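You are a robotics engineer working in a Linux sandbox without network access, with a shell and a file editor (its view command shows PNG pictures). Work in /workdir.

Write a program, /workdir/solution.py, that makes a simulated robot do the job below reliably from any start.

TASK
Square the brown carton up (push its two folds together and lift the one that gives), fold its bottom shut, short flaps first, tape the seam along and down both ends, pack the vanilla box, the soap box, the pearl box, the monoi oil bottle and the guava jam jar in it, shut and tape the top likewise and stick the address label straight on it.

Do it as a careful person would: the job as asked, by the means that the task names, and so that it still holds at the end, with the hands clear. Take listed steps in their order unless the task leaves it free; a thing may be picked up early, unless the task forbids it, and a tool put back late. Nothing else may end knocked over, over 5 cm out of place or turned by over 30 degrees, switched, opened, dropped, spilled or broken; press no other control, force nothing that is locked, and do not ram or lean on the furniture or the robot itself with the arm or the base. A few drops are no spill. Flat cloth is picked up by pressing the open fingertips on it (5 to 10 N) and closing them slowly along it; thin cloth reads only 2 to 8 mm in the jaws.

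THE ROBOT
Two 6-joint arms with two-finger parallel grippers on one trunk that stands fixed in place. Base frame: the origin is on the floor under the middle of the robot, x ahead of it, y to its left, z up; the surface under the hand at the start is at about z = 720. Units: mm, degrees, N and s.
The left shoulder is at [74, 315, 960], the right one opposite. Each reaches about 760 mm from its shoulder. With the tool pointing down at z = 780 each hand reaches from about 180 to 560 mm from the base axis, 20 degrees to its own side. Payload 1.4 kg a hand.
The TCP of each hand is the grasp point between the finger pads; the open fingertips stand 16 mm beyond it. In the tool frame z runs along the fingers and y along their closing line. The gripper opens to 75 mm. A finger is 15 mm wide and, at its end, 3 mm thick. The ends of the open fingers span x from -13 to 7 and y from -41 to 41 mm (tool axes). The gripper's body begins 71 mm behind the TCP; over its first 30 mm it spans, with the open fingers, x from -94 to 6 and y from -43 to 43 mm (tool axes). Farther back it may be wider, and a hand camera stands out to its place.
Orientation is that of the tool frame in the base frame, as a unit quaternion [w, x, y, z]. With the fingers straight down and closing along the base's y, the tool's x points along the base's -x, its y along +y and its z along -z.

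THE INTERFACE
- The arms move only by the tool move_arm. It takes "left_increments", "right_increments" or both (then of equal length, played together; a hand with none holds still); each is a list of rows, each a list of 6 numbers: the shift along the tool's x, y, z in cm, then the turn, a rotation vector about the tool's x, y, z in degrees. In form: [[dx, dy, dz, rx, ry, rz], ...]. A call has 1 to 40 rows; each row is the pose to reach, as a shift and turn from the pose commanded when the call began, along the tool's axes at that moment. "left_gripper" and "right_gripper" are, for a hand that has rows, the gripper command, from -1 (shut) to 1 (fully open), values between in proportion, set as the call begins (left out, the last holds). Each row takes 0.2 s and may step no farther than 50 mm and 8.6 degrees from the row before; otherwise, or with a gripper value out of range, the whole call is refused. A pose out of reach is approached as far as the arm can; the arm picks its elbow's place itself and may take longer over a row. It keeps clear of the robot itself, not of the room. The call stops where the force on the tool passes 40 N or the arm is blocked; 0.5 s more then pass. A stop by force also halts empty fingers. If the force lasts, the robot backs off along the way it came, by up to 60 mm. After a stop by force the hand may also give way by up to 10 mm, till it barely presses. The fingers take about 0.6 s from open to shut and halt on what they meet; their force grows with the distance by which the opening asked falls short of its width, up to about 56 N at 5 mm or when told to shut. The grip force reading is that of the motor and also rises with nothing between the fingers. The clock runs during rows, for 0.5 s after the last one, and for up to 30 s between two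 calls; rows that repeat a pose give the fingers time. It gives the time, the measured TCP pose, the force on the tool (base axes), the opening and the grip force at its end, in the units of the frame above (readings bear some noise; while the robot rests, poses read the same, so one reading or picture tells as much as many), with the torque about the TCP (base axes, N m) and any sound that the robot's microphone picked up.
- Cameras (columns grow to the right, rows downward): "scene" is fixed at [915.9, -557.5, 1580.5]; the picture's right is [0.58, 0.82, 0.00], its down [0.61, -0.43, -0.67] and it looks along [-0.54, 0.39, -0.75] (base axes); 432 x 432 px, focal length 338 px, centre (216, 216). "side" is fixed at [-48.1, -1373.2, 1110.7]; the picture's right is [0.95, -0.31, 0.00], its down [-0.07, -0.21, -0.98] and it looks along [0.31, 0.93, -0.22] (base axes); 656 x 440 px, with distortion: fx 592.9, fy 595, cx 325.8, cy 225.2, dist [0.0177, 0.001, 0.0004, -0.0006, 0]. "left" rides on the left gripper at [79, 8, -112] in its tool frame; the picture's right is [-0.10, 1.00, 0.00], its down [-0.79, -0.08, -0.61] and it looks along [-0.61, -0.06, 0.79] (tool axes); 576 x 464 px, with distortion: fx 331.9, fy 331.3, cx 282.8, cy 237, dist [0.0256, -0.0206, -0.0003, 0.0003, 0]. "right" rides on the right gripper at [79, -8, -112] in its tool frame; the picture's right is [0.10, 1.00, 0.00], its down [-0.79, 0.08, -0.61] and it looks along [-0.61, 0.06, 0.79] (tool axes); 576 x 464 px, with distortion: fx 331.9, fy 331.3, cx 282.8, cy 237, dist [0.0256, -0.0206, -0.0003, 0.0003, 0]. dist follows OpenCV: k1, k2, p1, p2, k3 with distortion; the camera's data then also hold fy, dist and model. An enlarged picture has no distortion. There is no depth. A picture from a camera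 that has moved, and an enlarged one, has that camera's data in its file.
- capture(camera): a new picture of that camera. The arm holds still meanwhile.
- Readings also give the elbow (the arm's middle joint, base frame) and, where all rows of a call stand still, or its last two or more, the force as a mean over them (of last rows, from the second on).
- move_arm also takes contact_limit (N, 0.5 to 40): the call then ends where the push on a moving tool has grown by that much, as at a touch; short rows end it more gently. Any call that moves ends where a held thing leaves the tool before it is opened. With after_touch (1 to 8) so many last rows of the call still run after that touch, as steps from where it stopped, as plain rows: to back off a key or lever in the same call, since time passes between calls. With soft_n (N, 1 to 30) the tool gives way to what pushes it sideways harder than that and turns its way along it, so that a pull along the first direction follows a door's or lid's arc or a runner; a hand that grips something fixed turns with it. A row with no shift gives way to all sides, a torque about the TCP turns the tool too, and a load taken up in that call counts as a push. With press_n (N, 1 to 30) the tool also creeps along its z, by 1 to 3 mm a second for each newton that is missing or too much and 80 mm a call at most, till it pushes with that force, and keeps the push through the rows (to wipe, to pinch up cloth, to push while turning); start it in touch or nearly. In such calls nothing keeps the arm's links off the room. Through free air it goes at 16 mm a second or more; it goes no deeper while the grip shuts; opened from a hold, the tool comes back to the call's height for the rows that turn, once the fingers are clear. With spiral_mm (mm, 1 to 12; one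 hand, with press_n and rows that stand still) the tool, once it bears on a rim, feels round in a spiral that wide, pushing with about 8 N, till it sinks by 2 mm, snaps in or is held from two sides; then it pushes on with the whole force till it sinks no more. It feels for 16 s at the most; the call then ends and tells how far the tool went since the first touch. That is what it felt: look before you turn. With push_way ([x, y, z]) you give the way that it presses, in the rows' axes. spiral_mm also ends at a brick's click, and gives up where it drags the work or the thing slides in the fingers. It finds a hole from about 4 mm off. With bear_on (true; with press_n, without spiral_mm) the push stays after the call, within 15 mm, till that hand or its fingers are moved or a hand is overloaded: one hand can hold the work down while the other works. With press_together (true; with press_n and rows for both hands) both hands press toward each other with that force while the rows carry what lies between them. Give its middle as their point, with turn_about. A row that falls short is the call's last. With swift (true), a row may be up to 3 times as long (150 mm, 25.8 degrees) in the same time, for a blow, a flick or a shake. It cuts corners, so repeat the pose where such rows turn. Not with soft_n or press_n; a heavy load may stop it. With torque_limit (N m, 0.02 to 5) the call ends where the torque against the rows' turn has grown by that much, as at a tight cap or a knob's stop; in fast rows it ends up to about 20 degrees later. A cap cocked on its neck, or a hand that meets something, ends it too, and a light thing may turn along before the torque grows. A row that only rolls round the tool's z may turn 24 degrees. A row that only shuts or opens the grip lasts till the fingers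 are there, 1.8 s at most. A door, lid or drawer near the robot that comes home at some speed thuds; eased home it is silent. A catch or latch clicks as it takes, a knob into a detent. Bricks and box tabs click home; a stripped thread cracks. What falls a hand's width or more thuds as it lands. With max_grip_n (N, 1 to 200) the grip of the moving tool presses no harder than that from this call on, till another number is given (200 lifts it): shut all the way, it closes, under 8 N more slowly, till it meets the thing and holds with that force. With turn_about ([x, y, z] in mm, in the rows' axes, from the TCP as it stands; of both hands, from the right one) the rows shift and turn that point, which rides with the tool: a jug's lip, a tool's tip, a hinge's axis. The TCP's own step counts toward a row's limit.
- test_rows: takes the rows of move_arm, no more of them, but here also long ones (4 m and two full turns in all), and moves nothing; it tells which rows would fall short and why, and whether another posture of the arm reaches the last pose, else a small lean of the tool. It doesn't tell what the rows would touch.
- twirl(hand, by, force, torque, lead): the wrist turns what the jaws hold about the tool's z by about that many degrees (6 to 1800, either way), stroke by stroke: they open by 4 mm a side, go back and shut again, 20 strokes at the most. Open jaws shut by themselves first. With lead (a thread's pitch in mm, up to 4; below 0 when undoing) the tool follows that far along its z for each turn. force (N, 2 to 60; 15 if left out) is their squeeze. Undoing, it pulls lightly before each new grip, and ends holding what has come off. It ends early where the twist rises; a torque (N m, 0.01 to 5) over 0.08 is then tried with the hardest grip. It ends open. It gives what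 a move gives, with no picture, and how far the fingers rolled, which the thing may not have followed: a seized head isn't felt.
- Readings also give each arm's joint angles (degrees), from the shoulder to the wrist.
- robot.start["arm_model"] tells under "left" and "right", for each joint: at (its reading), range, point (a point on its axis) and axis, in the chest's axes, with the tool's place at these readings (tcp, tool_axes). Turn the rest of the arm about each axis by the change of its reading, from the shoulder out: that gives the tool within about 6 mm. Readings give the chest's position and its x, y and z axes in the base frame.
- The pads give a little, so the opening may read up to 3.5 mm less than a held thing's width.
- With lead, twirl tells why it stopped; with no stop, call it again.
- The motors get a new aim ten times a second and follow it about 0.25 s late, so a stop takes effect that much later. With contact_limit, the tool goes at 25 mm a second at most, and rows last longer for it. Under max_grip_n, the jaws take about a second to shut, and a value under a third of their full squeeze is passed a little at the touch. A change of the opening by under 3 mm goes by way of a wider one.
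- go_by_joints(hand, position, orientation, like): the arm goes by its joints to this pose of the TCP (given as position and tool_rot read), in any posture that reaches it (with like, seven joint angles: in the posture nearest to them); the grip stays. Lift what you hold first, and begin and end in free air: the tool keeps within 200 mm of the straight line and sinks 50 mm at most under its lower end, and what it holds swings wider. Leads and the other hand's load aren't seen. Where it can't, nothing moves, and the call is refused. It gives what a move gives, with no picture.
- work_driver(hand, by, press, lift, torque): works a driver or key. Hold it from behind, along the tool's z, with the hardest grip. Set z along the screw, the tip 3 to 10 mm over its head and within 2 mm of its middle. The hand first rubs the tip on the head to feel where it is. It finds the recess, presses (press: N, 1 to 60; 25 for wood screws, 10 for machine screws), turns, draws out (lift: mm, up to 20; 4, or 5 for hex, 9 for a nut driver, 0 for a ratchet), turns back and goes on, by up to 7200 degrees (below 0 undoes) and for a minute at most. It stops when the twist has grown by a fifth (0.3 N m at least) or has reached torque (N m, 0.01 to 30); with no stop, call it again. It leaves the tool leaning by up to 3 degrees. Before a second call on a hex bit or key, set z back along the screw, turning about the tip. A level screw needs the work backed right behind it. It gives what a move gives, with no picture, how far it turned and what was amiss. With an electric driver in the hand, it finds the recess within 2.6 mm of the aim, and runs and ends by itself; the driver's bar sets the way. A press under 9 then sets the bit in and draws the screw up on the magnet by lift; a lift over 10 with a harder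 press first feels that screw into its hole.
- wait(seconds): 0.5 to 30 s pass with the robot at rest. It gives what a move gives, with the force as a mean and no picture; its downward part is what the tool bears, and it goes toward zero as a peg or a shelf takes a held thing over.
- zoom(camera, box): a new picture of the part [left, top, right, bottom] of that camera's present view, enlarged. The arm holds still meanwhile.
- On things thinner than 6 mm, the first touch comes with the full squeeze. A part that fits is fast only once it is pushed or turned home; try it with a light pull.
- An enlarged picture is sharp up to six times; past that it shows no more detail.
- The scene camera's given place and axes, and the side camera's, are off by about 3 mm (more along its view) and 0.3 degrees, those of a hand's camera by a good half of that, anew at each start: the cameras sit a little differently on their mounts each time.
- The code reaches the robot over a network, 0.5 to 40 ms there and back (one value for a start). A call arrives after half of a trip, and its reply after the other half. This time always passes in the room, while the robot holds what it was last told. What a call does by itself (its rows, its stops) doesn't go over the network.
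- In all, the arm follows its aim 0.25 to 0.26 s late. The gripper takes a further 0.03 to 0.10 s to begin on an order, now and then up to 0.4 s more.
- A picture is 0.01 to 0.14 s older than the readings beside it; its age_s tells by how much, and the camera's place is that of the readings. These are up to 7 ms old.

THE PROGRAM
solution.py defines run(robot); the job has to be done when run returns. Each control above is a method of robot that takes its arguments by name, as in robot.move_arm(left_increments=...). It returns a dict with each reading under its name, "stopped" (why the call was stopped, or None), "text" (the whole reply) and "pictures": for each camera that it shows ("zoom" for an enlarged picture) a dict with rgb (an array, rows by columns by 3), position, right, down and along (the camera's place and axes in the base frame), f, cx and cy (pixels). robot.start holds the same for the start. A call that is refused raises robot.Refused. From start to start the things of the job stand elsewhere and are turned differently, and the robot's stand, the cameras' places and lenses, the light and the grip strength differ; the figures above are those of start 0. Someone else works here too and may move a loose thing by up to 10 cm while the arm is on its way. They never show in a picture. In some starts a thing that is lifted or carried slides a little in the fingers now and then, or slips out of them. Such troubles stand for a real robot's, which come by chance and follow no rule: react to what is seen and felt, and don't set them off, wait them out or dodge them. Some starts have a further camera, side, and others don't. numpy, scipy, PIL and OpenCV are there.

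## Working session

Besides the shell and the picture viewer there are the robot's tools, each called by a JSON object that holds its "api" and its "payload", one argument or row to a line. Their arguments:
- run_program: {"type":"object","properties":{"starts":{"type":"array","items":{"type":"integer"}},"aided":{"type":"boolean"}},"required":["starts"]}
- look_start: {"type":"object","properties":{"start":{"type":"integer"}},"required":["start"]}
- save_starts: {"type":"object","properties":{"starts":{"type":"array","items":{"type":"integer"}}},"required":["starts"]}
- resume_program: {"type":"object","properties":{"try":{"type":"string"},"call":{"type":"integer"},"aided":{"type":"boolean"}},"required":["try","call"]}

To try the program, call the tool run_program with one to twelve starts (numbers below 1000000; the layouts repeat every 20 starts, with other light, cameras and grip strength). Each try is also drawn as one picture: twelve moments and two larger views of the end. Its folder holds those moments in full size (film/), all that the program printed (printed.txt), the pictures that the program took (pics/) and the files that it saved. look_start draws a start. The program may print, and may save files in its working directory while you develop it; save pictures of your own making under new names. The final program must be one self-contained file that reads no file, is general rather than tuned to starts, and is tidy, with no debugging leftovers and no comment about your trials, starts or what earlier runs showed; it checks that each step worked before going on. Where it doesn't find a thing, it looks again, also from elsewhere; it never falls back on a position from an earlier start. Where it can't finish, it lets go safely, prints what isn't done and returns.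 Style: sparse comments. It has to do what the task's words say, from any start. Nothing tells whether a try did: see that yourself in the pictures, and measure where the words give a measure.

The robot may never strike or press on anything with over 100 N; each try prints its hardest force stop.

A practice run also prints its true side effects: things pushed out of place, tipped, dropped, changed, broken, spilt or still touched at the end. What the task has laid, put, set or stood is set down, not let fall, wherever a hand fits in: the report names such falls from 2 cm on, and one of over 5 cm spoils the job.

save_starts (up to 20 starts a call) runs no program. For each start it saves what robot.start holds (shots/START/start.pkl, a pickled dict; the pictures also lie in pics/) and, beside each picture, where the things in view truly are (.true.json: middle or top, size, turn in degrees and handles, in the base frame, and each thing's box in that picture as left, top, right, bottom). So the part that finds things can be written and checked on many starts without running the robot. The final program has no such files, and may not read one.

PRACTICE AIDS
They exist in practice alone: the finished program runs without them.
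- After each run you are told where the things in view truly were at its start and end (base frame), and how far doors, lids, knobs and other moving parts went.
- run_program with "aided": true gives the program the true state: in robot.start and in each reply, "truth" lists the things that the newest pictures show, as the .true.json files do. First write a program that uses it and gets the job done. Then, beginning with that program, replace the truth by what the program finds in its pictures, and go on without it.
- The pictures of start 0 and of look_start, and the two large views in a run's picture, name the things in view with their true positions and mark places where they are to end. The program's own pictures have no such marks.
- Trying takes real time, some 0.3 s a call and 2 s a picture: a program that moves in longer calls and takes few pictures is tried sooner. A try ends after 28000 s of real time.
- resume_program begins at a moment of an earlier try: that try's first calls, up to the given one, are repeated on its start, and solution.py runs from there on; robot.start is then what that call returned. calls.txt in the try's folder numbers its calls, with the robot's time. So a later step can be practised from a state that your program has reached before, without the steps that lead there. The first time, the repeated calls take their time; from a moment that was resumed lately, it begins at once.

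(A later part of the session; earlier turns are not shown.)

```bash
cd /workdir && cat src/tape.py; cat src/dev.py src/exp.py src/job.py b.sh l.sh
```

```text
# Shutting the long flaps and taping the seam

ROLLER = vec(141.5, -50.5, 29)
GUN_GRASP = vec(-47, -17, 24)
NOSE_DOWN = np.array([[0, 1, 0], [0, 0, -1], [-1, 0, 0]], float)
WALL = HALF_A + CARD / 2 + 12
# The roller's way: along the seam, above the top, and the gun's lean. Leaning more at the far end, the gun's side
# plate would meet the edge; leaning less at the near end, its blade cuts the tape.
OVER_END = (140, 45, 24)
FAR_WALL = ((152, 24, 20), (149, -42, 13), (WALL, -42, 13), (WALL, -22, 14), (WALL, -8, 17))
FAR_EDGE = ((140, 4, 22), (132, 20, 26), (113, 19, 28), (113, 12, 28))
NEAR_EDGE = ((-122, 20, 37), (-143, 15, 43), (-144, -11, 48), (-WALL, -11, 48))
NEAR_WALL = ((-WALL, -48, 52),)
CUT = ((-WALL, -48, 44), (-138, -48, 36), (-141, -48, 28))
AWAY = ((-165, -40, 30), (-165, 40, 30))
HALFWAY, PAST_PIN, SEAM_END = (45, 12, 22), (-62, 12, 32), (-114, 12, 34)
# For the sake of reach, the gun may be skewed and banked a little at the near and the far end
TWISTS = ((0, 0), (5, 0), (0, -7), (5, -7)), ((0, 0), (-5, 0), (-5, 7))


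def gun_grasp(place, slant):
    origin, R = standing(place)
    return origin + R @ GUN_GRASP, R @ down(0, slant)


def gun_hold(slant):
    return relative(gun_grasp(0 * X, slant), standing(0 * X))


def roller_pose(carton, hold, twists, a, height, lean):
    (near_skew, near_bank), (far_skew, far_bank) = twists
    skew, bank = np.interp(a, (-120, 120), (near_skew, far_skew)), np.interp(a, (-135, -115, 115, 135), (near_bank, 0, 0, far_bank))
    return carrying(hold, carton.top(a, 0, height), rz(carton.yaw + skew) @ rx(bank) @ ry(-lean) @ NOSE_DOWN, ROLLER)


def straddle_pose(carton, turn, pitch, height):
    """The open fingers, one on each long flap, near the end."""
    return tip(carton.top(-76, 0, height), down(carton.yaw + turn, pitch), vec(6, 0, 16))


def pin_pose(carton, turn, pitch, height):
    return tip(carton.top(50, 48, height), down(carton.yaw + turn, pitch), CORNER)


def tape_share(views, carton, end):
    """How much of the seam (0) or of the wall at one end (-1, 1) is redder along its middle than beside it; None if it is not seen."""
    spots = [(end * (WALL - 12), -depth) for depth in range(12, 36, 4)] if end else [(a, 0) for a in range(-108, 109, 9)]
    points = np.array([[carton.top(a, b, height) for b in (-9, 9, -42, 42)] for a, height in spots])
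    normal, redder = (end * rz(carton.yaw) @ X if end else Z), []
    for view in views:
        if unit(view.p - points[0, 0]) @ normal > 0.2:
            colours = view.at(cv2.GaussianBlur(np.float32(view.rgb), (0, 0), 1.5) + 5, points)
            red = np.log(colours[..., 0] / colours[..., 1])
            redder.append(np.where(view.at(view.clear, points).all(1), red[:, :2].max(1) - red[:, 2:].mean(1), -np.inf))
    redder = np.max(redder + [np.full(len(spots), -np.inf)], 0)
    seen = np.isfinite(redder)
    return (redder[seen] > 0.035).mean() if seen.mean() > 0.4 else None


class Taper(Folder):
    def plan_roller(self, carton, hold):
        """The gun's twists at both ends, and the room that they leave."""
        def score(rows, twist):
            path = [roller_pose(carton, hold, (twist, twist), *at) for at in rows]
            return self.room({"right": path}, 22, alone=True, held=balls)

        balls = KINDS["tape gun"].balls(hold)
        ends = (SEAM_END,) + NEAR_EDGE[1:3] + NEAR_WALL + CUT[-1:] + AWAY, (OVER_END,) + FAR_WALL[:2] + FAR_EDGE[:1]
        plans = [self.choose(lambda twist: score(rows, twist), twists, enough=22, cost=lambda twist: 0.6 * abs(twist[0]) + abs(twist[1]))
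                 for rows, twists in zip(ends, TWISTS)]
        twists = [plan[0][0] for plan in plans]
        return twists, min(room for _, room in plans) - 0.3 * np.abs(twists).sum()

    def plan_slant(self, carton):
        def score(slant):
            yield self.plan_roller(carton, gun_hold(slant))[1]
            yield self.gun_room(carton, slant) + 10

        return self.choose(score, (34, 29, 40), enough=22)

    def plan_beside(self, carton, pose, width, rows, turns, pitches):
        """How the left hand is best held on the carton while the gun goes through these rows."""
        def score(*option):
            yield self.room({"left": [pose(carton, *option, 90)]}, width, alone=True) + 10
            yield self.room({"left": [pose(carton, *option, height) for height in (0, 25) for _ in rows], "right": guns * 2},
                            {"left": width, "right": 22}, held=KINDS["tape gun"].balls(hold))

        hold = gun_hold(34)
        twists = self.plan_roller(carton, hold)[0]
        guns = [roller_pose(carton, hold, twists, *at) for at in rows]
        return self.choose(score, turns, pitches, enough=22)

    def plan_straddle(self, carton):
        return self.plan_beside(carton, straddle_pose, 60, (HALFWAY,), (0, -10), (50, 55))

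    def plan_pin(self, carton):
        return self.plan_beside(carton, pin_pose, 0, (PAST_PIN,) + CUT[-1:] + AWAY, (-90, -70, -50), (38, 46, 28))

    def gun_room(self, carton, slant):
        pose = gun_grasp(self.places["tape gun"], slant)
        path = [pose, hover(pose), shifted(pose, 100 * Z)]
        return self.room({"right": path}, 50, ("carton", "table", "tape gun"), True, [carton.bulk()])

    def tape_room(self, carton):
        carton = carton.moved(flaps=carton.flaps * [[0], [1]] + [[90], [0]])
        yield self.plan_slant(carton)[1]
        yield self.plan_flaps(carton, False)[1] + 8
        yield self.plan_straddle(carton)[1]
        yield self.plan_pin(carton)[1]

    def fold_long(self, side, option, start, weight=0.0):
        """Folds a long flap. The other hand pushes against that, and the carton goes where it yields; or it presses down."""
        carton, other = self.carton, self.arm[OTHER[side]]
        angles = [start] + [angle for angle in (10, 20, 31, 43, 56, 72, 90) if angle > min(start + 5, 80)]
        for before, angle in zip(angles, angles[1:]):
            normal = carton.on_flap(flap_of(carton, side, False), (before + angle) / 2, 0)[1]
            if not weight and before < 50:
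                self.carton = slid(carton, b=(other.pose[0] - other.aim[0]) @ rz(carton.yaw)[:, 1])
            self.arm[side].push = -6.5 * normal, TIP
            other.push = (3 if weight else 6.5) * normal * vec(1, 1, 0) - weight * Z, TIP
            self.move(**{side: flap_pose(self.carton, side, False, option, angle), other.side: other.aim}, speed=80, hold=1)

    def crease_long(self):
        """Folds the long flaps one after the other and holds them; let go, they spring back only halfway."""
        options = self.come_to_flaps(False, (74, 35 if self.carton.flaps[0, 0] < 20 else 10))
        right, left = self.carton.flaps[0, ::2]
        self.fold_long("left", options["left"], left)
        carton = self.carton
        self.relax("right")
        self.left.push = -12 * Z, TIP
        self.move(self.left.aim, [flap_pose(carton, "right", False, options["right"], right, *at) for at in ((35, 14), (74, 14), (74, 0))], speed=80)
        self.fold_long("right", options["right"], right, 14)
        self.wait(20)
        self.relax()
        self.move(**{side: [flap_pose(carton, side, False, options[side], angle, gap=gap) for angle, gap in ((75, 4), (55, 8), (35, 20), (20, 60))]
                     for side in SIGN}, speed=80)
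        carton.flaps[0, ::2] = 53
        self.note_carton(carton)

    def shut_long(self):
        """Shuts the long flaps and leaves the left hand holding both down; gives the way it is held."""
        def plan():
            option = self.plan_straddle(self.carton)[0]
            return {"left": straddle_pose(self.carton, *option, 95)}, option

        for _ in range(4):
            if self.carton.flaps[0, ::2].min() < 42:
                self.crease_long()
            self.travel("right", shifted(hover(gun_grasp(self.places["tape gun"], 34)), 80 * Z), 50)
            option = self.approach(plan, 75, loose=(1.5, 14, 4))
            if self.carton.flaps[0, ::2].min() < 42:
                continue
            sprung = self.carton.flaps[0, ::2].min() < 70
            self.go("left", straddle_pose(self.carton, *option, 55), speed=80)
            self.settle("left")
            for height, width, weight in ((38, 75, 0), (25, 75, 5), (12, 66, 10), (0, 58, 15)):
                self.left.push = -weight * Z * (sprung or height == 0), TIP
                self.go("left", straddle_pose(self.carton, *option, height), width, speed=35, hold=1)
            self.carton.flaps[0] = 90
            if self.see_carton("left", loose=(1.5, 14, 4), stay=True) < 15 and self.carton.flaps[0, ::2].min() > 82:
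                return option
            self.relax()
            self.go("left", straddle_pose(self.carton, *option, 95), speed=80)
            self.carton.flaps[0, ::2] = 50
            self.see_carton("left", loose=(1.5, 25, 4))
        raise Trouble("the long flaps do not shut")

    def see_gun(self):
        """Measures how the gun lies in the hand, where it sags and may have slid; tells how well that fits."""
        arm, kind = self.right, KINDS["tape gun"]
        arm.held = NOTHING
        arm.hold, quality = find_held([self.shoot("left"), self.zoom(arm.pose[0], 230)], kind, arm.pose, arm.hold)
        arm.held = kind.balls(arm.hold)
        return quality

    def fetch_gun(self):
        """Brings the gun over the far end of the seam; gives its twists."""
        for _ in range(5):
            try:
                slant = self.plan_slant(self.carton)[0][0]
                self.pick("right", "tape gun", lambda: lambda place: gun_grasp(place, slant), 50, 22, 200)
                self.go("right", shifted(self.right.aim, 100 * Z), speed=100)
                twists, room = self.plan_roller(self.carton, self.right.hold)
                self.travel("right", roller_pose(self.carton, self.right.hold, twists, *OVER_END), speed=140, turn=28)
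                if self.see_gun() > 0.2 and self.plan_roller(self.carton, self.right.hold)[1] > min(room, 6) - 8:
                    return self.plan_roller(self.carton, self.right.hold)[0]
                self.put("right", "tape gun", self.gun_rest, 50)
            except Slipped:
                self.find_dropped("right", "tape gun")
        raise Trouble("the tape gun does not stay in the hand")

    def tape(self, straddle):
        """Runs the tape up the far wall, along the seam and down the near wall, while the left hand keeps the carton still."""
        def roller():
            p, R = gun.pose
            return (p + R @ point - self.carton.top(0, 0, 0)) @ rz(self.carton.yaw)

        def roll(rows, onward=0, weight=0):
            gun.push = rz(self.carton.yaw) @ vec(onward, 0, -weight), point
            self.left.push = (rz(self.carton.yaw) @ vec(-0.8 * onward, 0, -holding), TIP) if holding else None
            self.move(self.left.aim if holding else None, [roller_pose(self.carton, gun.hold, twists, *row) for row in rows], speed=50, turn=20, hold=1)

        gun, holding = self.right, 15
        twists = self.fetch_gun()
        point = gun.hold[0] + gun.hold[1] @ ROLLER
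        roll(FAR_WALL[:1])
        self.settle("right")
        roll(FAR_WALL[1:3])
        roll(FAR_WALL[2:3], -5)
        roll(FAR_WALL[3:], -5)
        self.carton = slid(self.carton, np.clip(roller()[0] + 1.5 - WALL, -10, 10))
        roll(FAR_EDGE)
        roll(FAR_EDGE[-1:], 0, 8)
        roll([HALFWAY], -1.5, 9)
        self.relax("left")
        self.go("left", [straddle_pose(self.carton, *straddle, 20), shifted(straddle_pose(self.carton, *straddle, 50), rz(self.carton.yaw) @ vec(-30, 130, 0))])
        self.home("left")
        holding = 0
        roll([PAST_PIN], -1, 8)
        pin = self.plan_pin(self.carton)[0]
        self.travel("left", pin_pose(self.carton, *pin, 45), 0)
        self.go("left", pin_pose(self.carton, *pin, 0), speed=50)
        holding, a = 13, SEAM_END[0] + 14
        for part in (1, 0.8, 0):
            roll([(a, *SEAM_END[1:])], 0, 7)
            a += part * np.clip(SEAM_END[0] - roller()[0], -20, 5)
        roll(NEAR_EDGE)
        roll(NEAR_EDGE[-1:], 5, 0.5)
        roll(NEAR_WALL, 5, 1)
        roll(CUT, 5.5, 1)
        roll(AWAY)
        self.relax()
        self.go("left", pin_pose(self.carton, *pin, 60))
        self.put("right", "tape gun", self.gun_rest, 50)

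    def to_taping(self):
        self.note_carton(self.carton.facing(5))
        self.bring(self.tape_room, self.edge_range(420, 100), (-110, -80, -140, -50, -170, -200, -20), (5, 10, 0, 15, -5, 20, -10, 25, -15),
                   lift=15 * (self.carton.stance == "legs"), enough=20)

    def taped(self):
        """Whether tape shows along the seam and down both ends."""
        self.home()
        self.see_carton(loose=(1.5, 14, 4))
        carton = self.carton
        if carton.flaps[0, ::2].min() < 80:
            return False
        views = [self.look("right", carton.top(-70, 0, -20), 330, 0, 22), self.zoom(carton.top(0, 0, -20), 190)]
        shares = [tape_share(views, carton, end) for end in (-1, 0, 1)]
        return all(share is None or share > 0.7 for share in shares)

    def seal(self):
        for _ in range(3):
            try:
                self.tape(self.shut_long())
            except Slipped:
                self.relax()
                self.go("left", shifted(self.left.aim, 60 * Z))
                self.home("left")
                self.find_dropped("right", "tape gun")
            if self.taped():
                return
        raise Trouble("the seam is not taped from end to end")


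import time, pickle, sys, zlib, traceback
np.set_printoptions(precision=1, suppress=True, linewidth=220)
LOG = open('log.txt', 'w')
def log(*a): print(*a, file=LOG, flush=True)
STD = ('position','tool_rot','wrist_force','moment','gripper_width','finger_force','joint angles','elbow','chest','clock','allow a turn','mean force','stops so far')
TRUTH = {}
NOW = {'clock': 0, 'n': 0, 'truth': [], 'shot': 0, 'ang': {}}
VIEWS = []
def I(v): return ','.join('%d' % round(x) for x in np.ravel(v))
class Counted:
    def __init__(self, robot): self.r = robot; self.see(robot.start)
    def see(self, r):
        NOW['clock'] = r.get('clock', NOW['clock'])
        if 'truth' in r: NOW['truth'] = r['truth']
        for t in r.get('truth', []): TRUTH[t['name']] = dict(t, n=NOW['n'])
    def __getattr__(self, k):
        a = getattr(self.r, k)
        if k in ('start', 'Refused'): return a
        def f(*x, **kw):
            NOW['n'] += 1
            r = a(*x, **kw); self.see(r)
            e = [l for l in r['text'].split('\n') if l and not any(k in l.split(':')[0] for k in STD)]
            if e and k not in ('zoom', 'capture'): log('  !', r['clock'], [x[:160] for x in e])
            return r
        return f
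import types
sys.modules['sol'] = _M = types.ModuleType('sol')
for _c in [c for c in list(globals().values()) if isinstance(c, type) and c.__module__ == Arm.__module__]: _c.__module__ = 'sol'; setattr(_M, _c.__name__, _c)
def keep(name, obj):
    open(name + '.pkz', 'wb').write(zlib.compress(pickle.dumps(obj), 1))
def plain(v): return dict(v.__dict__, maps={})
def changes():
    out = []
    for t in sorted(NOW['truth'], key=lambda t: t['name']):
        w = t['name'].split()
        if w[0] == 'brown' and len(w) > 2: n, v, tol = ''.join(x[0] for x in w[2:]), vec(t.get('now', 0)), 1.5
        elif 'centre' in t: n, v, tol = w[0][:4], vec(*t['centre'], t['yaw'], t['tilt']), 2.5
        else: continue
        if n not in ('lw', 'bw') and (n not in NOW['ang'] or abs(NOW['ang'][n] - v).max() > tol): NOW['ang'][n] = v; out.append(n + '=' + I(v))
    return ' '.join(out)
def hook(cls, name, after):
    old = getattr(cls, name)
    def new(self, *a, **k):
        r = old(self, *a, **k); after(self, r, a, k); return r
    setattr(cls, name, new)
def caller():
    return '/'.join(f.name for f in traceback.extract_stack()[:-1] if f.name not in ('new', 'go', 'caller', '<lambda>', 'run', 'play', '<listcomp>', '<module>', 'moved_', 'chose_', 'saw_', 'shot_') and f.name[0] != '_' and 'run' not in f.name and f.name != 'main')[-34:]
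def moved_(g, r, a, k):
    log('m%d t%d' % (NOW['n'], NOW['clock']), caller(), *['%s e%s F%s w%d' % (s[0], I(m.pose[0] - m.aim[0]), I(m.force), m.width) for s, m in g.arm.items() if s in k], changes())
def shot_(g, r, a, k):
    NOW['shot'] += 1; r.id = NOW['shot']
    keep('v%03d' % r.id, (plain(r), dict(TRUTH), g.carton and g.carton.__dict__, dict(g.places), NOW['n'], caller()))
def chose_(g, r, a, k):
    if not any(f.name in ('lookout', 'choose', 'plan_turn', 'short_room', 'slot_room', 'tape_room') for f in traceback.extract_stack()): log('  choose', caller(), [I(x) if not isinstance(x, (str, tuple)) else x for x in r[0]], '%.0f' % r[1])
def saw_(g, r, a, k):
    c = g.carton; log('  SAW v%d' % NOW['shot'], c.stance, c.place, 'w%.0f' % c.walls, I(c.flaps[0]), I(c.flaps[1]), 'off %.0f' % r, changes())
hook(Mover, 'move', moved_); hook(Looker, 'zoom', shot_); hook(Looker, 'shoot', shot_); hook(Mover, 'choose', chose_); hook(Bench, 'see_carton', saw_)
def _spy(name, fmt):
    old = globals()[name]
    def new(*a, **k):
        r = old(*a, **k); log('  ' + name, fmt(r, a)); return r
    globals()[name] = new
_spy('fit_carton', lambda r, a: 'share %.2f doubt %.1f' % r[1:])
_spy('find', lambda r, a: '%s %s %.2f v%s' % (a[1], r[0], r[1], [getattr(v, 'id', 0) for v in a[0]]))
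def play(cls, robot, steps, resume=None):
    """steps: names of methods (or (name, args)); resume: (run, index) goes on after that many steps."""
    first = 0
    if resume:
        state, NOW_, T = pickle.loads(zlib.decompress(open('/workdir/runs/%s/ck%02d.pkz' % resume, 'rb').read()))
        NOW.update(NOW_); TRUTH.update(T); first = resume[1]
        g = cls.__new__(cls); g.__dict__.update(state); g.robot = Counted(robot); g.take(robot.start)
        for o, d in ((g, dict(gun_rest=g.places['tape gun'])), (g.left, dict(gripped=0, unsure=False)), (g.right, dict(gripped=0, unsure=False))):
            for a, b in d.items(): o.__dict__.setdefault(a, b)
    else: g = cls(Counted(robot))
    try:
        for k, step in list(enumerate(steps))[first:]:
            name, *args = step if isinstance(step, tuple) else (step,)
            t = time.process_time(); log('== %d %s' % (k, name))
            name(g) if callable(name) else getattr(g, name)(*args)
            keep('ck%02d' % (k + 1), ({a: b for a, b in g.__dict__.items() if a != 'robot'}, NOW, TRUTH))
            log('== ck%02d call %d t%d cpu %.0f %s' % (k + 1, NOW['n'], NOW['clock'], time.process_time() - t, time.strftime('%H:%M:%S')))
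    except Exception:
        log(traceback.format_exc()[-900:]); print(traceback.format_exc()[-200:])
    return g
_spy('tape_share',lambda r,a:(a[2],r))
hook(Taper,'see_gun',lambda g,r,a,k:log('  see_gun %.2f'%r))
def tape_(g):
    g.wait(1.3);g.tape(g.straddle);log(g.taped())
def run(robot):
    g=play(Packer,robot,STEPS[:6]+[tape_]+STEPS[6:8],resume=("050_start0",6))


STEPS = ["survey", "square", "stand_up", "fold_short", "to_taping", "seal", "turn_over", "pack_all", "to_short", "fold_short", "to_taping", "seal", "to_label", "label"]
#!/bin/bash
cd /workdir; cat src/{core,body,motion,see,carton,eyes}.py $(for f in things work fold tape pack job; do ls src/$f.py 2>/dev/null; done) src/dev.py ${@:-src/exp.py} > solution.py; python3 -m py_compile solution.py
#!/bin/bash
# l.sh [runprefix] [width]: log with truth lines joined to the line before
cd /workdir; cat $(ls -d runs/${1}* | tail -1)/log.txt | awk '/^   T/{print prev, substr($0,5); prev=""; next}{if(prev!="")print prev; prev=$0}END{print prev}' | cut -c1-${2:-260}
```

```bash
cd /workdir && cat src/pack.py; cat tools/common.py tools/fake.py tools/t20.py tools/t21.py
```

```text
# Packing and labelling

FLOOR = TABLE + 6
# For each thing: its place in the carton and how far it leans as it goes in, then the height, width and force of the grip
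SLOTS = {
    "vanilla box": ((48, -45, -11), 21, 36, 16),
    "soap box": ((76, 38, 12), 21, 46, 14),
    "pearl box": ((76, -30, -9), 23, 52, 14),
    "guava jam jar": ((5, -40, -5), 58, 38, 25),
    "monoi oil bottle": ((19, 4, 0), 69, 27, 25),
}


def good_grasp(name, place, turn, pitch, along):
    """turn is from the thing's long side; for a round thing it is the heading itself."""
    R = rz(place[2] + turn)
    return vec(*place[:2], TABLE + SLOTS[name][1]) + along * R[:, 0], R @ down(0, pitch)


def slot_path(carton, name, pitch, along, turn, tilt):
    """From above the flaps down to the thing's place; it enters near the middle and tilted, for the sake of reach."""
    (a, b, lean), height, width, _ = SLOTS[name]
    a, b = a + along, b - height * np.sin(np.radians(lean))
    height += FLOOR - TABLE + width / 2 * np.sin(np.radians(abs(lean)))

    def pose(a, b, up, tilt):
        return carton.floor(a, b, height + up), rz(carton.yaw) @ rx(lean * (up < 100)) @ down(turn, pitch + tilt)

    return [pose(a + 1.2 * tilt, 0, 215, tilt), pose(a + tilt, 0.2 * b, 145, 0.7 * tilt), pose(a + 0.5 * tilt, 0.8 * b, 78, 0.3 * tilt),
            pose(a, b, 20, 0), pose(a, b, 0, 0)]


def label_grasp(place, turn, roll, inward=12, up=1.0):
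    return tip(vec(*place[:2], TABLE + 75 + up) + rz(place[2]) @ X * (inward - 57), down(place[2] + turn, 60) @ rz(roll))


# The label hangs from the fingers: its far end touches first, then it is bowed down. Along, height and pitch.
LAYING = ((-25, 110, 62), (-25, 80, 62), (-25, 66, 62), (-32, 55, 62), (-42, 42, 62), (-50, 26, 60), (-54, 16, 56))
LEAVING = ((-62, 15, 56), (-70, 16, 56), (-80, 18, 56), (-105, 22, 56))
LABEL_B = 40


def label_pose(carton, turn, roll, a, height, pitch):
    return carton.top(a, LABEL_B, height), down(carton.yaw + turn, pitch) @ rz(roll)


def dab_pose(carton, way, lean, turn, height, a=28, b=LABEL_B):
    return touching(carton.top(a, b, height), leaning(carton.yaw + way, lean) @ down(carton.yaw + turn), Z)


class Packer(Taper):
    def plan_pick(self, side, name, pitch, along):
        place, period = self.places[name], KINDS[name].period
        turns = np.arange(0, 360, period) if period else heading(place - base(side)) - place[2] + np.array([0, 25, -25, 50, -50, 75, -75])

        def score(turn):
            pose = good_grasp(name, place, turn, pitch, along)
            return self.room({side: [pose, hover(pose), shifted(pose, 70 * Z)]}, SLOTS[name][2] + 22, ("table", name), True)

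        return self.choose(score, turns)

    def plan_slot(self, carton, side, name, pitch, along):
        panels = carton.blocks()[:8]

        def score(turn, tilt):
            return self.room({side: slot_path(carton, name, pitch, along, turn, tilt)}, SLOTS[name][2] + 8, alone=True, also=panels) + 8

        return self.choose(score, (0,), (0, 12, 24), cost=lambda turn, tilt: 0.1 * tilt)

    def grips(self, name):
        """The pitches and the shifts along the thing with which it may be gripped."""
        if name == "vanilla box":
            return (30, 38, 46), (0, 12)
        return ((40, 34, 46), (-6, -14)) if KINDS[name].period else ((4, 10, -2), (0,))

    def slot_room(self, carton, side, *names):
        for name in names:
            yield self.choose(lambda *grip: self.plan_slot(carton, side, name, *grip)[1], *self.grips(name))[1]

    def plan_pack(self, side, name):
        def score(*grip):
            yield self.plan_pick(side, name, *grip)[1]
            yield self.plan_slot(self.carton, side, name, *grip)[1]

        return self.choose(score, *self.grips(name))

    def take_good(self, side, name, grip):
        def plan():
            turn = self.plan_pick(side, name, *grip())[0][0] + self.places[name][2]
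            return lambda place: good_grasp(name, place, wrap(turn - place[2] + (KINDS[name].period and wrap(place[2] - turn, KINDS[name].period))), *grip())

        _, _, width, force = SLOTS[name]
        self.pick(side, name, plan, min(width + 22, 75), width, force)

    def restage(self, side, name):
        """Moves a thing to where it can be gripped as its place in the carton needs."""
        def score(x, y, turn):
            self.places[name] = place = vec(x, y, heading(vec(x, y, 0) - base(side)) + turn)
            pose = good_grasp(name, place, 0, *grip)
            yield self.distance(placed(KINDS[name].filling, *standing(place)), (name,)) - 10
            yield self.room({side: [pose, shifted(pose, 100 * Z)]}, 70, ("table", name), True)
            yield self.plan_pack(side, name)[1]

        def reach(*grip):
            return self.plan_pick(side, name, *grip)[1]

        start, s = self.places[name], SIGN[side]
        grip = self.choose(reach, (10, 20, 30, 40, 47), (0, -25) if name == "vanilla box" else (0,), cost=lambda pitch, along: 0.1 * (pitch - along))[0]
        ranges = self.edge + vec(45, 80, 120, 160, 200, 250), s * vec(330, 280, 380, 430, 230, 480, 530, 180), (0, 30, -30)
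        next(score(*self.choose(score, *ranges)[0]))
        place, self.places[name] = self.places[name], start
        self.take_good(side, name, lambda: grip)
        self.go(side, shifted(self.arm[side].aim, 60 * Z))
        self.put(side, name, place + (heading(self.arm[side].hold[1].T @ -X) * -1) * Z, min(SLOTS[name][2] + 22, 75))

    def pack(self, side, name):
        arm, width = self.arm[side], SLOTS[name][2]
        for _ in range(2):
            if self.plan_pack(side, name)[1] < 3:
                self.restage(side, name)
        grip = self.plan_pack(side, name)[0]
        self.take_good(side, name, lambda: grip)
        self.go(side, shifted(arm.aim, 60 * Z))

        def plan():
            option = self.plan_slot(self.carton, side, name, *grip)[0]
            return {side: slot_path(self.carton, name, *grip, *option)[0]}, option

        option = self.approach(plan, None)
        path = slot_path(self.carton, name, *grip, *option)
        self.go(side, path[0])
        self.settle(side)
        self.go(side, path[1:4], speed=80)
        self.lower(side, path[4], width + 8)
        self.go(side, path[3::-1], speed=100)
        self.shoot(side)

    def turn_over(self):
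        self.turn_carton(OVER, lambda carton: self.slot_room(carton, "right", "vanilla box"),
                         self.edge_range(400, 110), (-40, 0, -80, 40), (0, 10, -10))
        self.carton.flaps[1] = 90
        self.see_carton(loose=(1.5, 8, 1))

    def pack_all(self):
        """The right hand puts the vanilla box at the far end; the carton is then turned about for the left hand."""
        names = list(SLOTS)
        for side, some, yaw in (("right", names[:1], 0), ("left", names[1:], -180)):
            s = SIGN[side]
            self.note_carton(self.carton.facing(yaw))
            self.bring(lambda carton: self.slot_room(carton, side, *some[::-1]),
                       self.edge_range(400, 100), s * vec(100, 60, 140, 20, -20, 180), -s * vec(30, 20, 40, 10, 50), lift=0)
            for name in some:
                self.pack(side, name)

    def to_short(self):
        self.note_carton(self.carton.facing(90))
        self.bring(self.short_room, self.edge_range(400, 95), (0, 30, -30, 60, -60), (90, 100, 80), lift=0)

    def plan_dab(self, carton, turn, roll):
        lefts = [label_pose(carton, turn, roll, *at) for at in (LAYING[-1], LEAVING[-1])]
        ranges = (90, 120, 60), (36,), (60, 30, 90)
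        return self.choose(lambda *option: self.room({"left": lefts, "right": [dab_pose(carton, *option, h) for h in (0, 0)]}, {"left": 10, "right": 0}) - 10,
                           *ranges, enough=10)

    def plan_label(self, carton):
        def score(turn, roll):
            grasp = label_grasp(self.places["label"], turn, roll)
            yield self.room({"left": [grasp, hover(grasp), shifted(grasp, 120 * Z)]}, 22, ("label", "table", "carton"), True, [carton.bulk()])
            yield self.room({"left": [label_pose(carton, turn, roll, *at) for at in LAYING[::3] + LEAVING[-1:]]}, 10, alone=True)
            yield self.plan_dab(carton, turn, roll)[1]

        return self.choose(score, (0, -12, 12), (90, -90), enough=10, cost=lambda turn, roll: 0.3 * abs(turn) + (roll < 0))

    def to_label(self):
        self.note_carton(self.carton.facing(0))
        if self.plan_label(self.carton)[1] < 5:
            self.turn_carton(SLIDE, lambda carton: [self.plan_label(carton.moved(flaps=self.carton.flaps))[1] + 3],
                             self.edge_range(430, 110), (40, 0, 80, -40, 120), (-15, -5, -25, 5))
            self.carton.flaps[:] = 90
            self.see_carton(loose=(1, 1, 1))

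    def label(self):
        for _ in range(4):
            turn, roll = self.plan_label(self.carton)[0]
            self.arrive({"left": hover(label_grasp(self.places["label"], turn, roll))}, 22)
            if self.see_thing("left", "label"):
                break
        place = self.places["label"]
        self.go("left", label_grasp(place, turn, roll, -15, 4), speed=80)
        self.settle("left")
        self.go("left", label_grasp(place, turn, roll), speed=40)
        self.settle("left")
        self.grip("left", 0, 30)
        self.go("left", [label_grasp(place, turn, roll, *at) for at in ((9, 16), (2, 41), (-18, 120))], speed=35)
        self.left.held = beads((0, 0, 10), down(0, 60).T @ rz(0) @ vec(80, 0, -67) @ rz(roll), 30)
        self.approach(lambda: ({"left": label_pose(self.carton, turn, roll, *LAYING[0])}, None), None, loose=(1, 1, 1))
        carton = self.carton
        self.go("left", label_pose(carton, turn, roll, *LAYING[1]))
        self.settle("left")
        self.go("left", [label_pose(carton, turn, roll, *at) for at in LAYING[2:]], speed=30, hold=1)
        self.left.held = NOTHING
        dab = self.plan_dab(carton, turn, roll)[0]
        self.travel("right", dab_pose(carton, *dab, 45, b=-20), 0)
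        self.go("right", [dab_pose(carton, *dab, 35), dab_pose(carton, *dab, 12)], speed=80)
        self.settle("right")
        self.right.push = -8 * Z, TIP
        self.go("right", dab_pose(carton, *dab, 0), speed=30, hold=2)
        self.grip("left", 10)
        self.go("left", [label_pose(carton, turn, roll, *at) for at in LEAVING], speed=20)
        self.go("left", shifted(self.left.aim, rz(carton.yaw) @ vec(-10, 60, 50)))
        self.home("left")
        self.relax()
        self.go("right", dab_pose(carton, *dab, 15))
        for a in (48, 0, -25, -48):
            self.go("right", dab_pose(carton, *dab, 12, a))
            self.right.push = -6 * Z, TIP
            self.go("right", dab_pose(carton, *dab, 0, a), speed=30, hold=2)
            self.relax()
            self.go("right", dab_pose(carton, *dab, 15, a))
        self.go("right", dab_pose(carton, *dab, 70))
        self.home()
        self.zoom(carton.top(0, 0, 0), 160)
import pickle,json,glob,sys,os,zlib,time
for _f in 'core body motion see carton eyes things work fold tape pack job'.split():
    if os.path.exists(f'/workdir/src/{_f}.py'): exec(compile(open(f'/workdir/src/{_f}.py').read(),_f+'.py','exec'))
np.set_printoptions(precision=1,suppress=True,linewidth=200)
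def start(s): return pickle.load(open(f'/workdir/shots/{s}/start.pkl','rb'))
def truth(s):
    T={}
    for c in ['scene','left','right','side']:
        f=f'/workdir/shots/{s}/pics/000_{c}.true.json'
        if os.path.exists(f):
            for t in json.load(open(f))['things']: T.setdefault(t['name'],t)
    return T
def flat(T):
    if 'brown carton' in T: t=T['brown carton'];return vec(*t['centre'][:2],t['yaw']+90)
    t=T['brown carton back wall'];a=t['axis'];yaw=np.degrees(np.arctan2(-a[1],-a[0]))
    return vec(*(vec(*t['centre'])+rz(yaw)@vec(0,170,-10))[:2],yaw)
def load(f): return pickle.loads(zlib.decompress(open(f,'rb').read()))
def asview(d):
    v=View.__new__(View);v.__dict__.update(d);v.maps={};return v
def montage(ims,cols,w,f='/workdir/view/a.png'):
    ims=[cv2.resize(i,(w,int(i.shape[0]*w/i.shape[1])),interpolation=cv2.INTER_AREA if w<i.shape[1] else cv2.INTER_CUBIC) for i in ims];rows=[]
    for i in range(0,len(ims),cols):
        r=ims[i:i+cols];h=max(a.shape[0] for a in r)
        rows.append(np.hstack([np.pad(a,((0,h-a.shape[0]),(0,0),(0,0))) for a in r]+[np.zeros((h,w,3),np.uint8)]*(cols-len(r))))
    cv2.imwrite(f,np.vstack(rows))
def draw(v,blocks=None,text='',only=None):
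    im=v.rgb[:,:,::-1].copy();im[v.clear==0]=im[v.clear==0]*.6+[70,0,70]
    if blocks is not None:
        e=Edges(v,blocks,only).match(5)
        for u,o,h in zip(e.uv,e.outer,e.hits(2.5)): cv2.circle(im,(int(u[0]*8),int(u[1]*8)),12,((0,255,0) if h else (0,0,255)) if o else ((255,255,0) if h else (255,0,255)),-1,cv2.LINE_AA,3)
    cv2.putText(im,text,(4,22),0,.7,(0,255,255),2);return im
GUNS={0:(424,-371,10),1:(374,-421,10),5:(435,-401,17)}
def trueplace(T,name):
    t=T.get({'label':'address label','tape gun':'blue tape gun'}.get(name,name))
    return None if t is None else vec(*t['centre'][:2],t['yaw']+90*(name=='label'))
def drawthing(im,v,name,place,col=(0,255,255)):
    for sh,pts in KINDS[name].parts: cv2.polylines(im,[cv2.convexHull(np.int32(8*v.project(stood(pts+TABLE*Z,place[None])[0])))],True,col,1,cv2.LINE_AA,3)
def views(run,ids):
    out=[]
    for i in ids:
        d=load(glob.glob('/workdir/runs/%s*/v%03d.pkz'%(run,i))[0]);v=asview(d[0]);v.T=d[1];v.guess=d[2];v.places=d[3];v.call=d[4];v.who=d[5];out.append(v)
    return out
def ascarton(d):
    c=Carton.__new__(Carton);c.__dict__.update(d);return c
def trueflaps(T,c):
    out=np.full(4,np.nan)
    for n,t in T.items():
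        if n.endswith('flap') and t['pivot'][2]>c.centre[2]+20:
            d=vec(*t['pivot'])-c.centre;out[np.argmax([unit(d*[1,1,0])@c.outward(k) for k in range(4)])]=t['now']
    return out
def groups(run):
    V=views(run,sorted(int(f[-7:-4]) for f in glob.glob('/workdir/runs/%s*/v*.pkz'%run)));G=[]
    for v in V:
        if 'see_carton' not in v.who or 'look' in v.who: continue
        if v.name=='scene':G.append([v])
        elif G:G[-1].append(v)
    return G
"""Kinematic stand-in for the robot; the pictures are blank."""
class Fake:
    class Refused(Exception): pass
    def __init__(s,n):
        s.start=start(n);s.pose={k:pose_of(s.start,k) for k in SIGN};s.w={k:75 for k in SIGN};s.t=0;s.n=0;s.trace=[];s.hold={k:0 for k in SIGN}
    def reply(s):
        r=dict(text='',stopped=None,clock=s.t);s.n+=1
        for k,(p,R) in s.pose.items():
            x,y,z,w=Rotation.from_matrix(R).as_quat();r.update({k+'_joint angles':[0]*7,k+'_position':p,k+'_tool_rot':[w,x,y,z],k+'_gripper_width':max(s.w[k],s.hold[k]),k+'_wrist_force':[0,0,0]})
        return r
    def wait(s,seconds): s.t+=seconds;return s.reply()
    def move_arm(s,**a):
        for k in SIGN:
            if k+'_increments' in a:
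                rows=np.array(a[k+'_increments']);p,R=s.pose[k];s.pose[k]=p+R@rows[-1,:3]*10,R@from_rotvec(rows[-1,3:])
                assert len(rows)<=40
                if k+'_gripper' in a: s.w[k]=(a[k+'_gripper']+1)*37.5
        s.t+=.2*len(rows)+.5;return s.reply()
    def capture(s,camera): s.t+=0;return dict(pictures={camera:s.start['pictures'][camera]})
    def zoom(s,camera,box): return dict(pictures={'zoom':s.start['pictures'][camera]})
"""offline feasibility: t20.py layouts [verbose]"""
exec(open('tools/common.py').read());exec(open('tools/fake.py').read())
import traceback
KN=pickle.load(open('tools/known.pkl','rb')) if os.path.exists('tools/known.pkl') else {}
V=len(sys.argv)>2
class G(Packer):
    def see_carton(s,*a,**k): s.note_carton(s.carton);return 0
    def see_thing(s,*a): return True
    def see_gun(s,*a): return 1
    def shoot(s,*a): pass
    def zoom(s,*a): pass
    def grip(s,side,w,f=200):
        s.robot.hold[side]=s.expect if w==0 else 0;s.expect=3
        return Packer.grip(s,side,w,f)
    def pick(s,side,name,plan,opening,width,force): s.expect=width;Packer.pick(s,side,name,plan,opening,width,force)
    def drag(s,place,lift): s.out.append('drag'+I(place)+':%d'%s.plan_drag(place)[1]);Packer.drag(s,place,lift)
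    def slide_flat(s,*a): s.out.append('slide'+I(a));Packer.slide_flat(s,*a)
    def restage(s,*a): Packer.restage(s,*a);s.out.append('restage '+a[1][:4]+I(s.places[a[1]]))
    def choose(s,*a,**k):
        s.depth+=1;r=Packer.choose(s,*a,**k);s.depth-=1
        if s.depth==0 and (V or r[1]<5) and not any(f.name in('short_room','slot_room','tape_room','plan_turn') for f in traceback.extract_stack()):
            t='%s%s:%d'%(traceback.extract_stack()[-2].name.replace('plan_',''),'('+','.join(x[0] if isinstance(x,str) else str(x).replace(' ','') if isinstance(x,tuple) else '%d'%x for x in r[0])+')',r[1])
            if t not in s.out and (V or traceback.extract_stack()[-3].name not in('short_room','slot_room','<lambda>','<genexpr>','make_room')):s.out.append(t)
        return r
    def move(s,left=None,right=None,**k):
        r=Packer.move(s,left,right,**k)
        for n,p in(('left',left),('right',right)):
            if p is not None:
                m=s.arm[n].margin(*stack(p if isinstance(p,list) else [p])).min()
                if m<0:s.out.append('REACH %s %s %d'%([f.name for f in traceback.extract_stack() if f.name not in('go','move')][-1],n[0],m))
        g=gap(s.left.balls(s.left.aim),s.right.balls(s.right.aim))
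        if g<33:s.out.append('GAP %s %d'%([f.name for f in traceback.extract_stack() if f.name not in('go','move')][-1],g))
        return r
def I(v): return ','.join('%d'%round(x) for x in np.ravel(v))
def setup(n):
    g=G(Fake(n));g.depth=0;g.expect=3;g.out=[];T=truth(n);v=g.masked(g.scene)
    g.edge=table_edge(v);g.note_carton(Carton(flat(T)))
    k=KN.get(n,{})
    g.blocks['poster']=k.get('poster') or poster_blocks(poster_foot([v],vec(g.edge+390,g.carton.floor(0,-60,0)[1],0)))
    for name in KINDS:
        p=k.get(name,trueplace(T,name))
        if p is None:
            p,q=find([v],name,vec(g.edge+210,g.carton.floor(0,-60,0)[1]+(370 if name not in('tape gun','vanilla box') else -400),0),(220,260,180));g.out.append('?'+name[:4]+I(p)+' %.2f'%q)
        g.note(name,p)
    g.gun_rest=g.places["tape gun"];g.home();return g
if __name__=='__main__':
  for n in eval(sys.argv[1]):
    g=setup(n);t0=time.time();print('#',n,'edge %d'%g.edge,I(g.carton.place),*g.out)
    for st in STEPS[1:]:
        g.out=[];t=time.time()
        try: getattr(g,st)()
        except Trouble as e: print('  ',st,'TROUBLE',e,*g.out);break
        if V or g.out or time.time()-t>20: print('  ',st,I(g.carton.place),'cpu%d'%(time.time()-t),*g.out)
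    print('   t%d calls %d cpu %d'%(g.robot.t,g.robot.n,time.time()-t0),flush=True)
import sys;sys.argv=sys.argv[:1];__name__='x';exec(open('tools/t20.py').read())
g=setup(0)
def show(side,path):
    for p in path:
        q,sp=g.arm[side].joints(*p);print(side[0],I(p[0]),'q',I(q),'spare %.0f'%sp,'m %.0f'%g.arm[side].margin(*p))
def part(i,nh=0):
    for n,k in(('upper',6),('fore',7),('wrist',4),('motor',2),('palm',len(PALM)-1),('cam',1),('finger',2*len(FINGER))):
        if i<k:return n+str(i)
        i-=k
    return 'held'
def why(s,paths,width=0,skip=("carton","table"),alone=False,also=(),held=NOTHING):
    out=[]
    for side,path in paths.items():
        P=stack(path);m=s.arm[side].margin(*P);k=m.argmin();q,sp=s.arm[side].joints(*path[k]);out.append((2.5*m[k],'reach %s#%d q%s sp%d'%(side[0],k,I(q),sp)))
        B=s.arm[side].balls(P,each(width,side),held if side==list(paths)[-1] else NOTHING)
        named=[(n,b) for n,bs in s.blocks.items() if n not in skip for b in bs]+[('also%d'%i,b) for i,b in enumerate(also)]
        for n,b in named:
            d=block_gap(B[:,6:,None,:],[b]);k,i=np.unravel_index(d.argmin(),d.shape);out.append((d.min(),'%s %s#%d %s'%(n,side[0],k,part(i+6))))
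        d=B[:,6:19+len(PALM),2]-B[:,6:19+len(PALM),3]-TABLE;out.append((d.min(),'table'))
    return ' | '.join('%d %s'%o for o in sorted(out)[:3])
```

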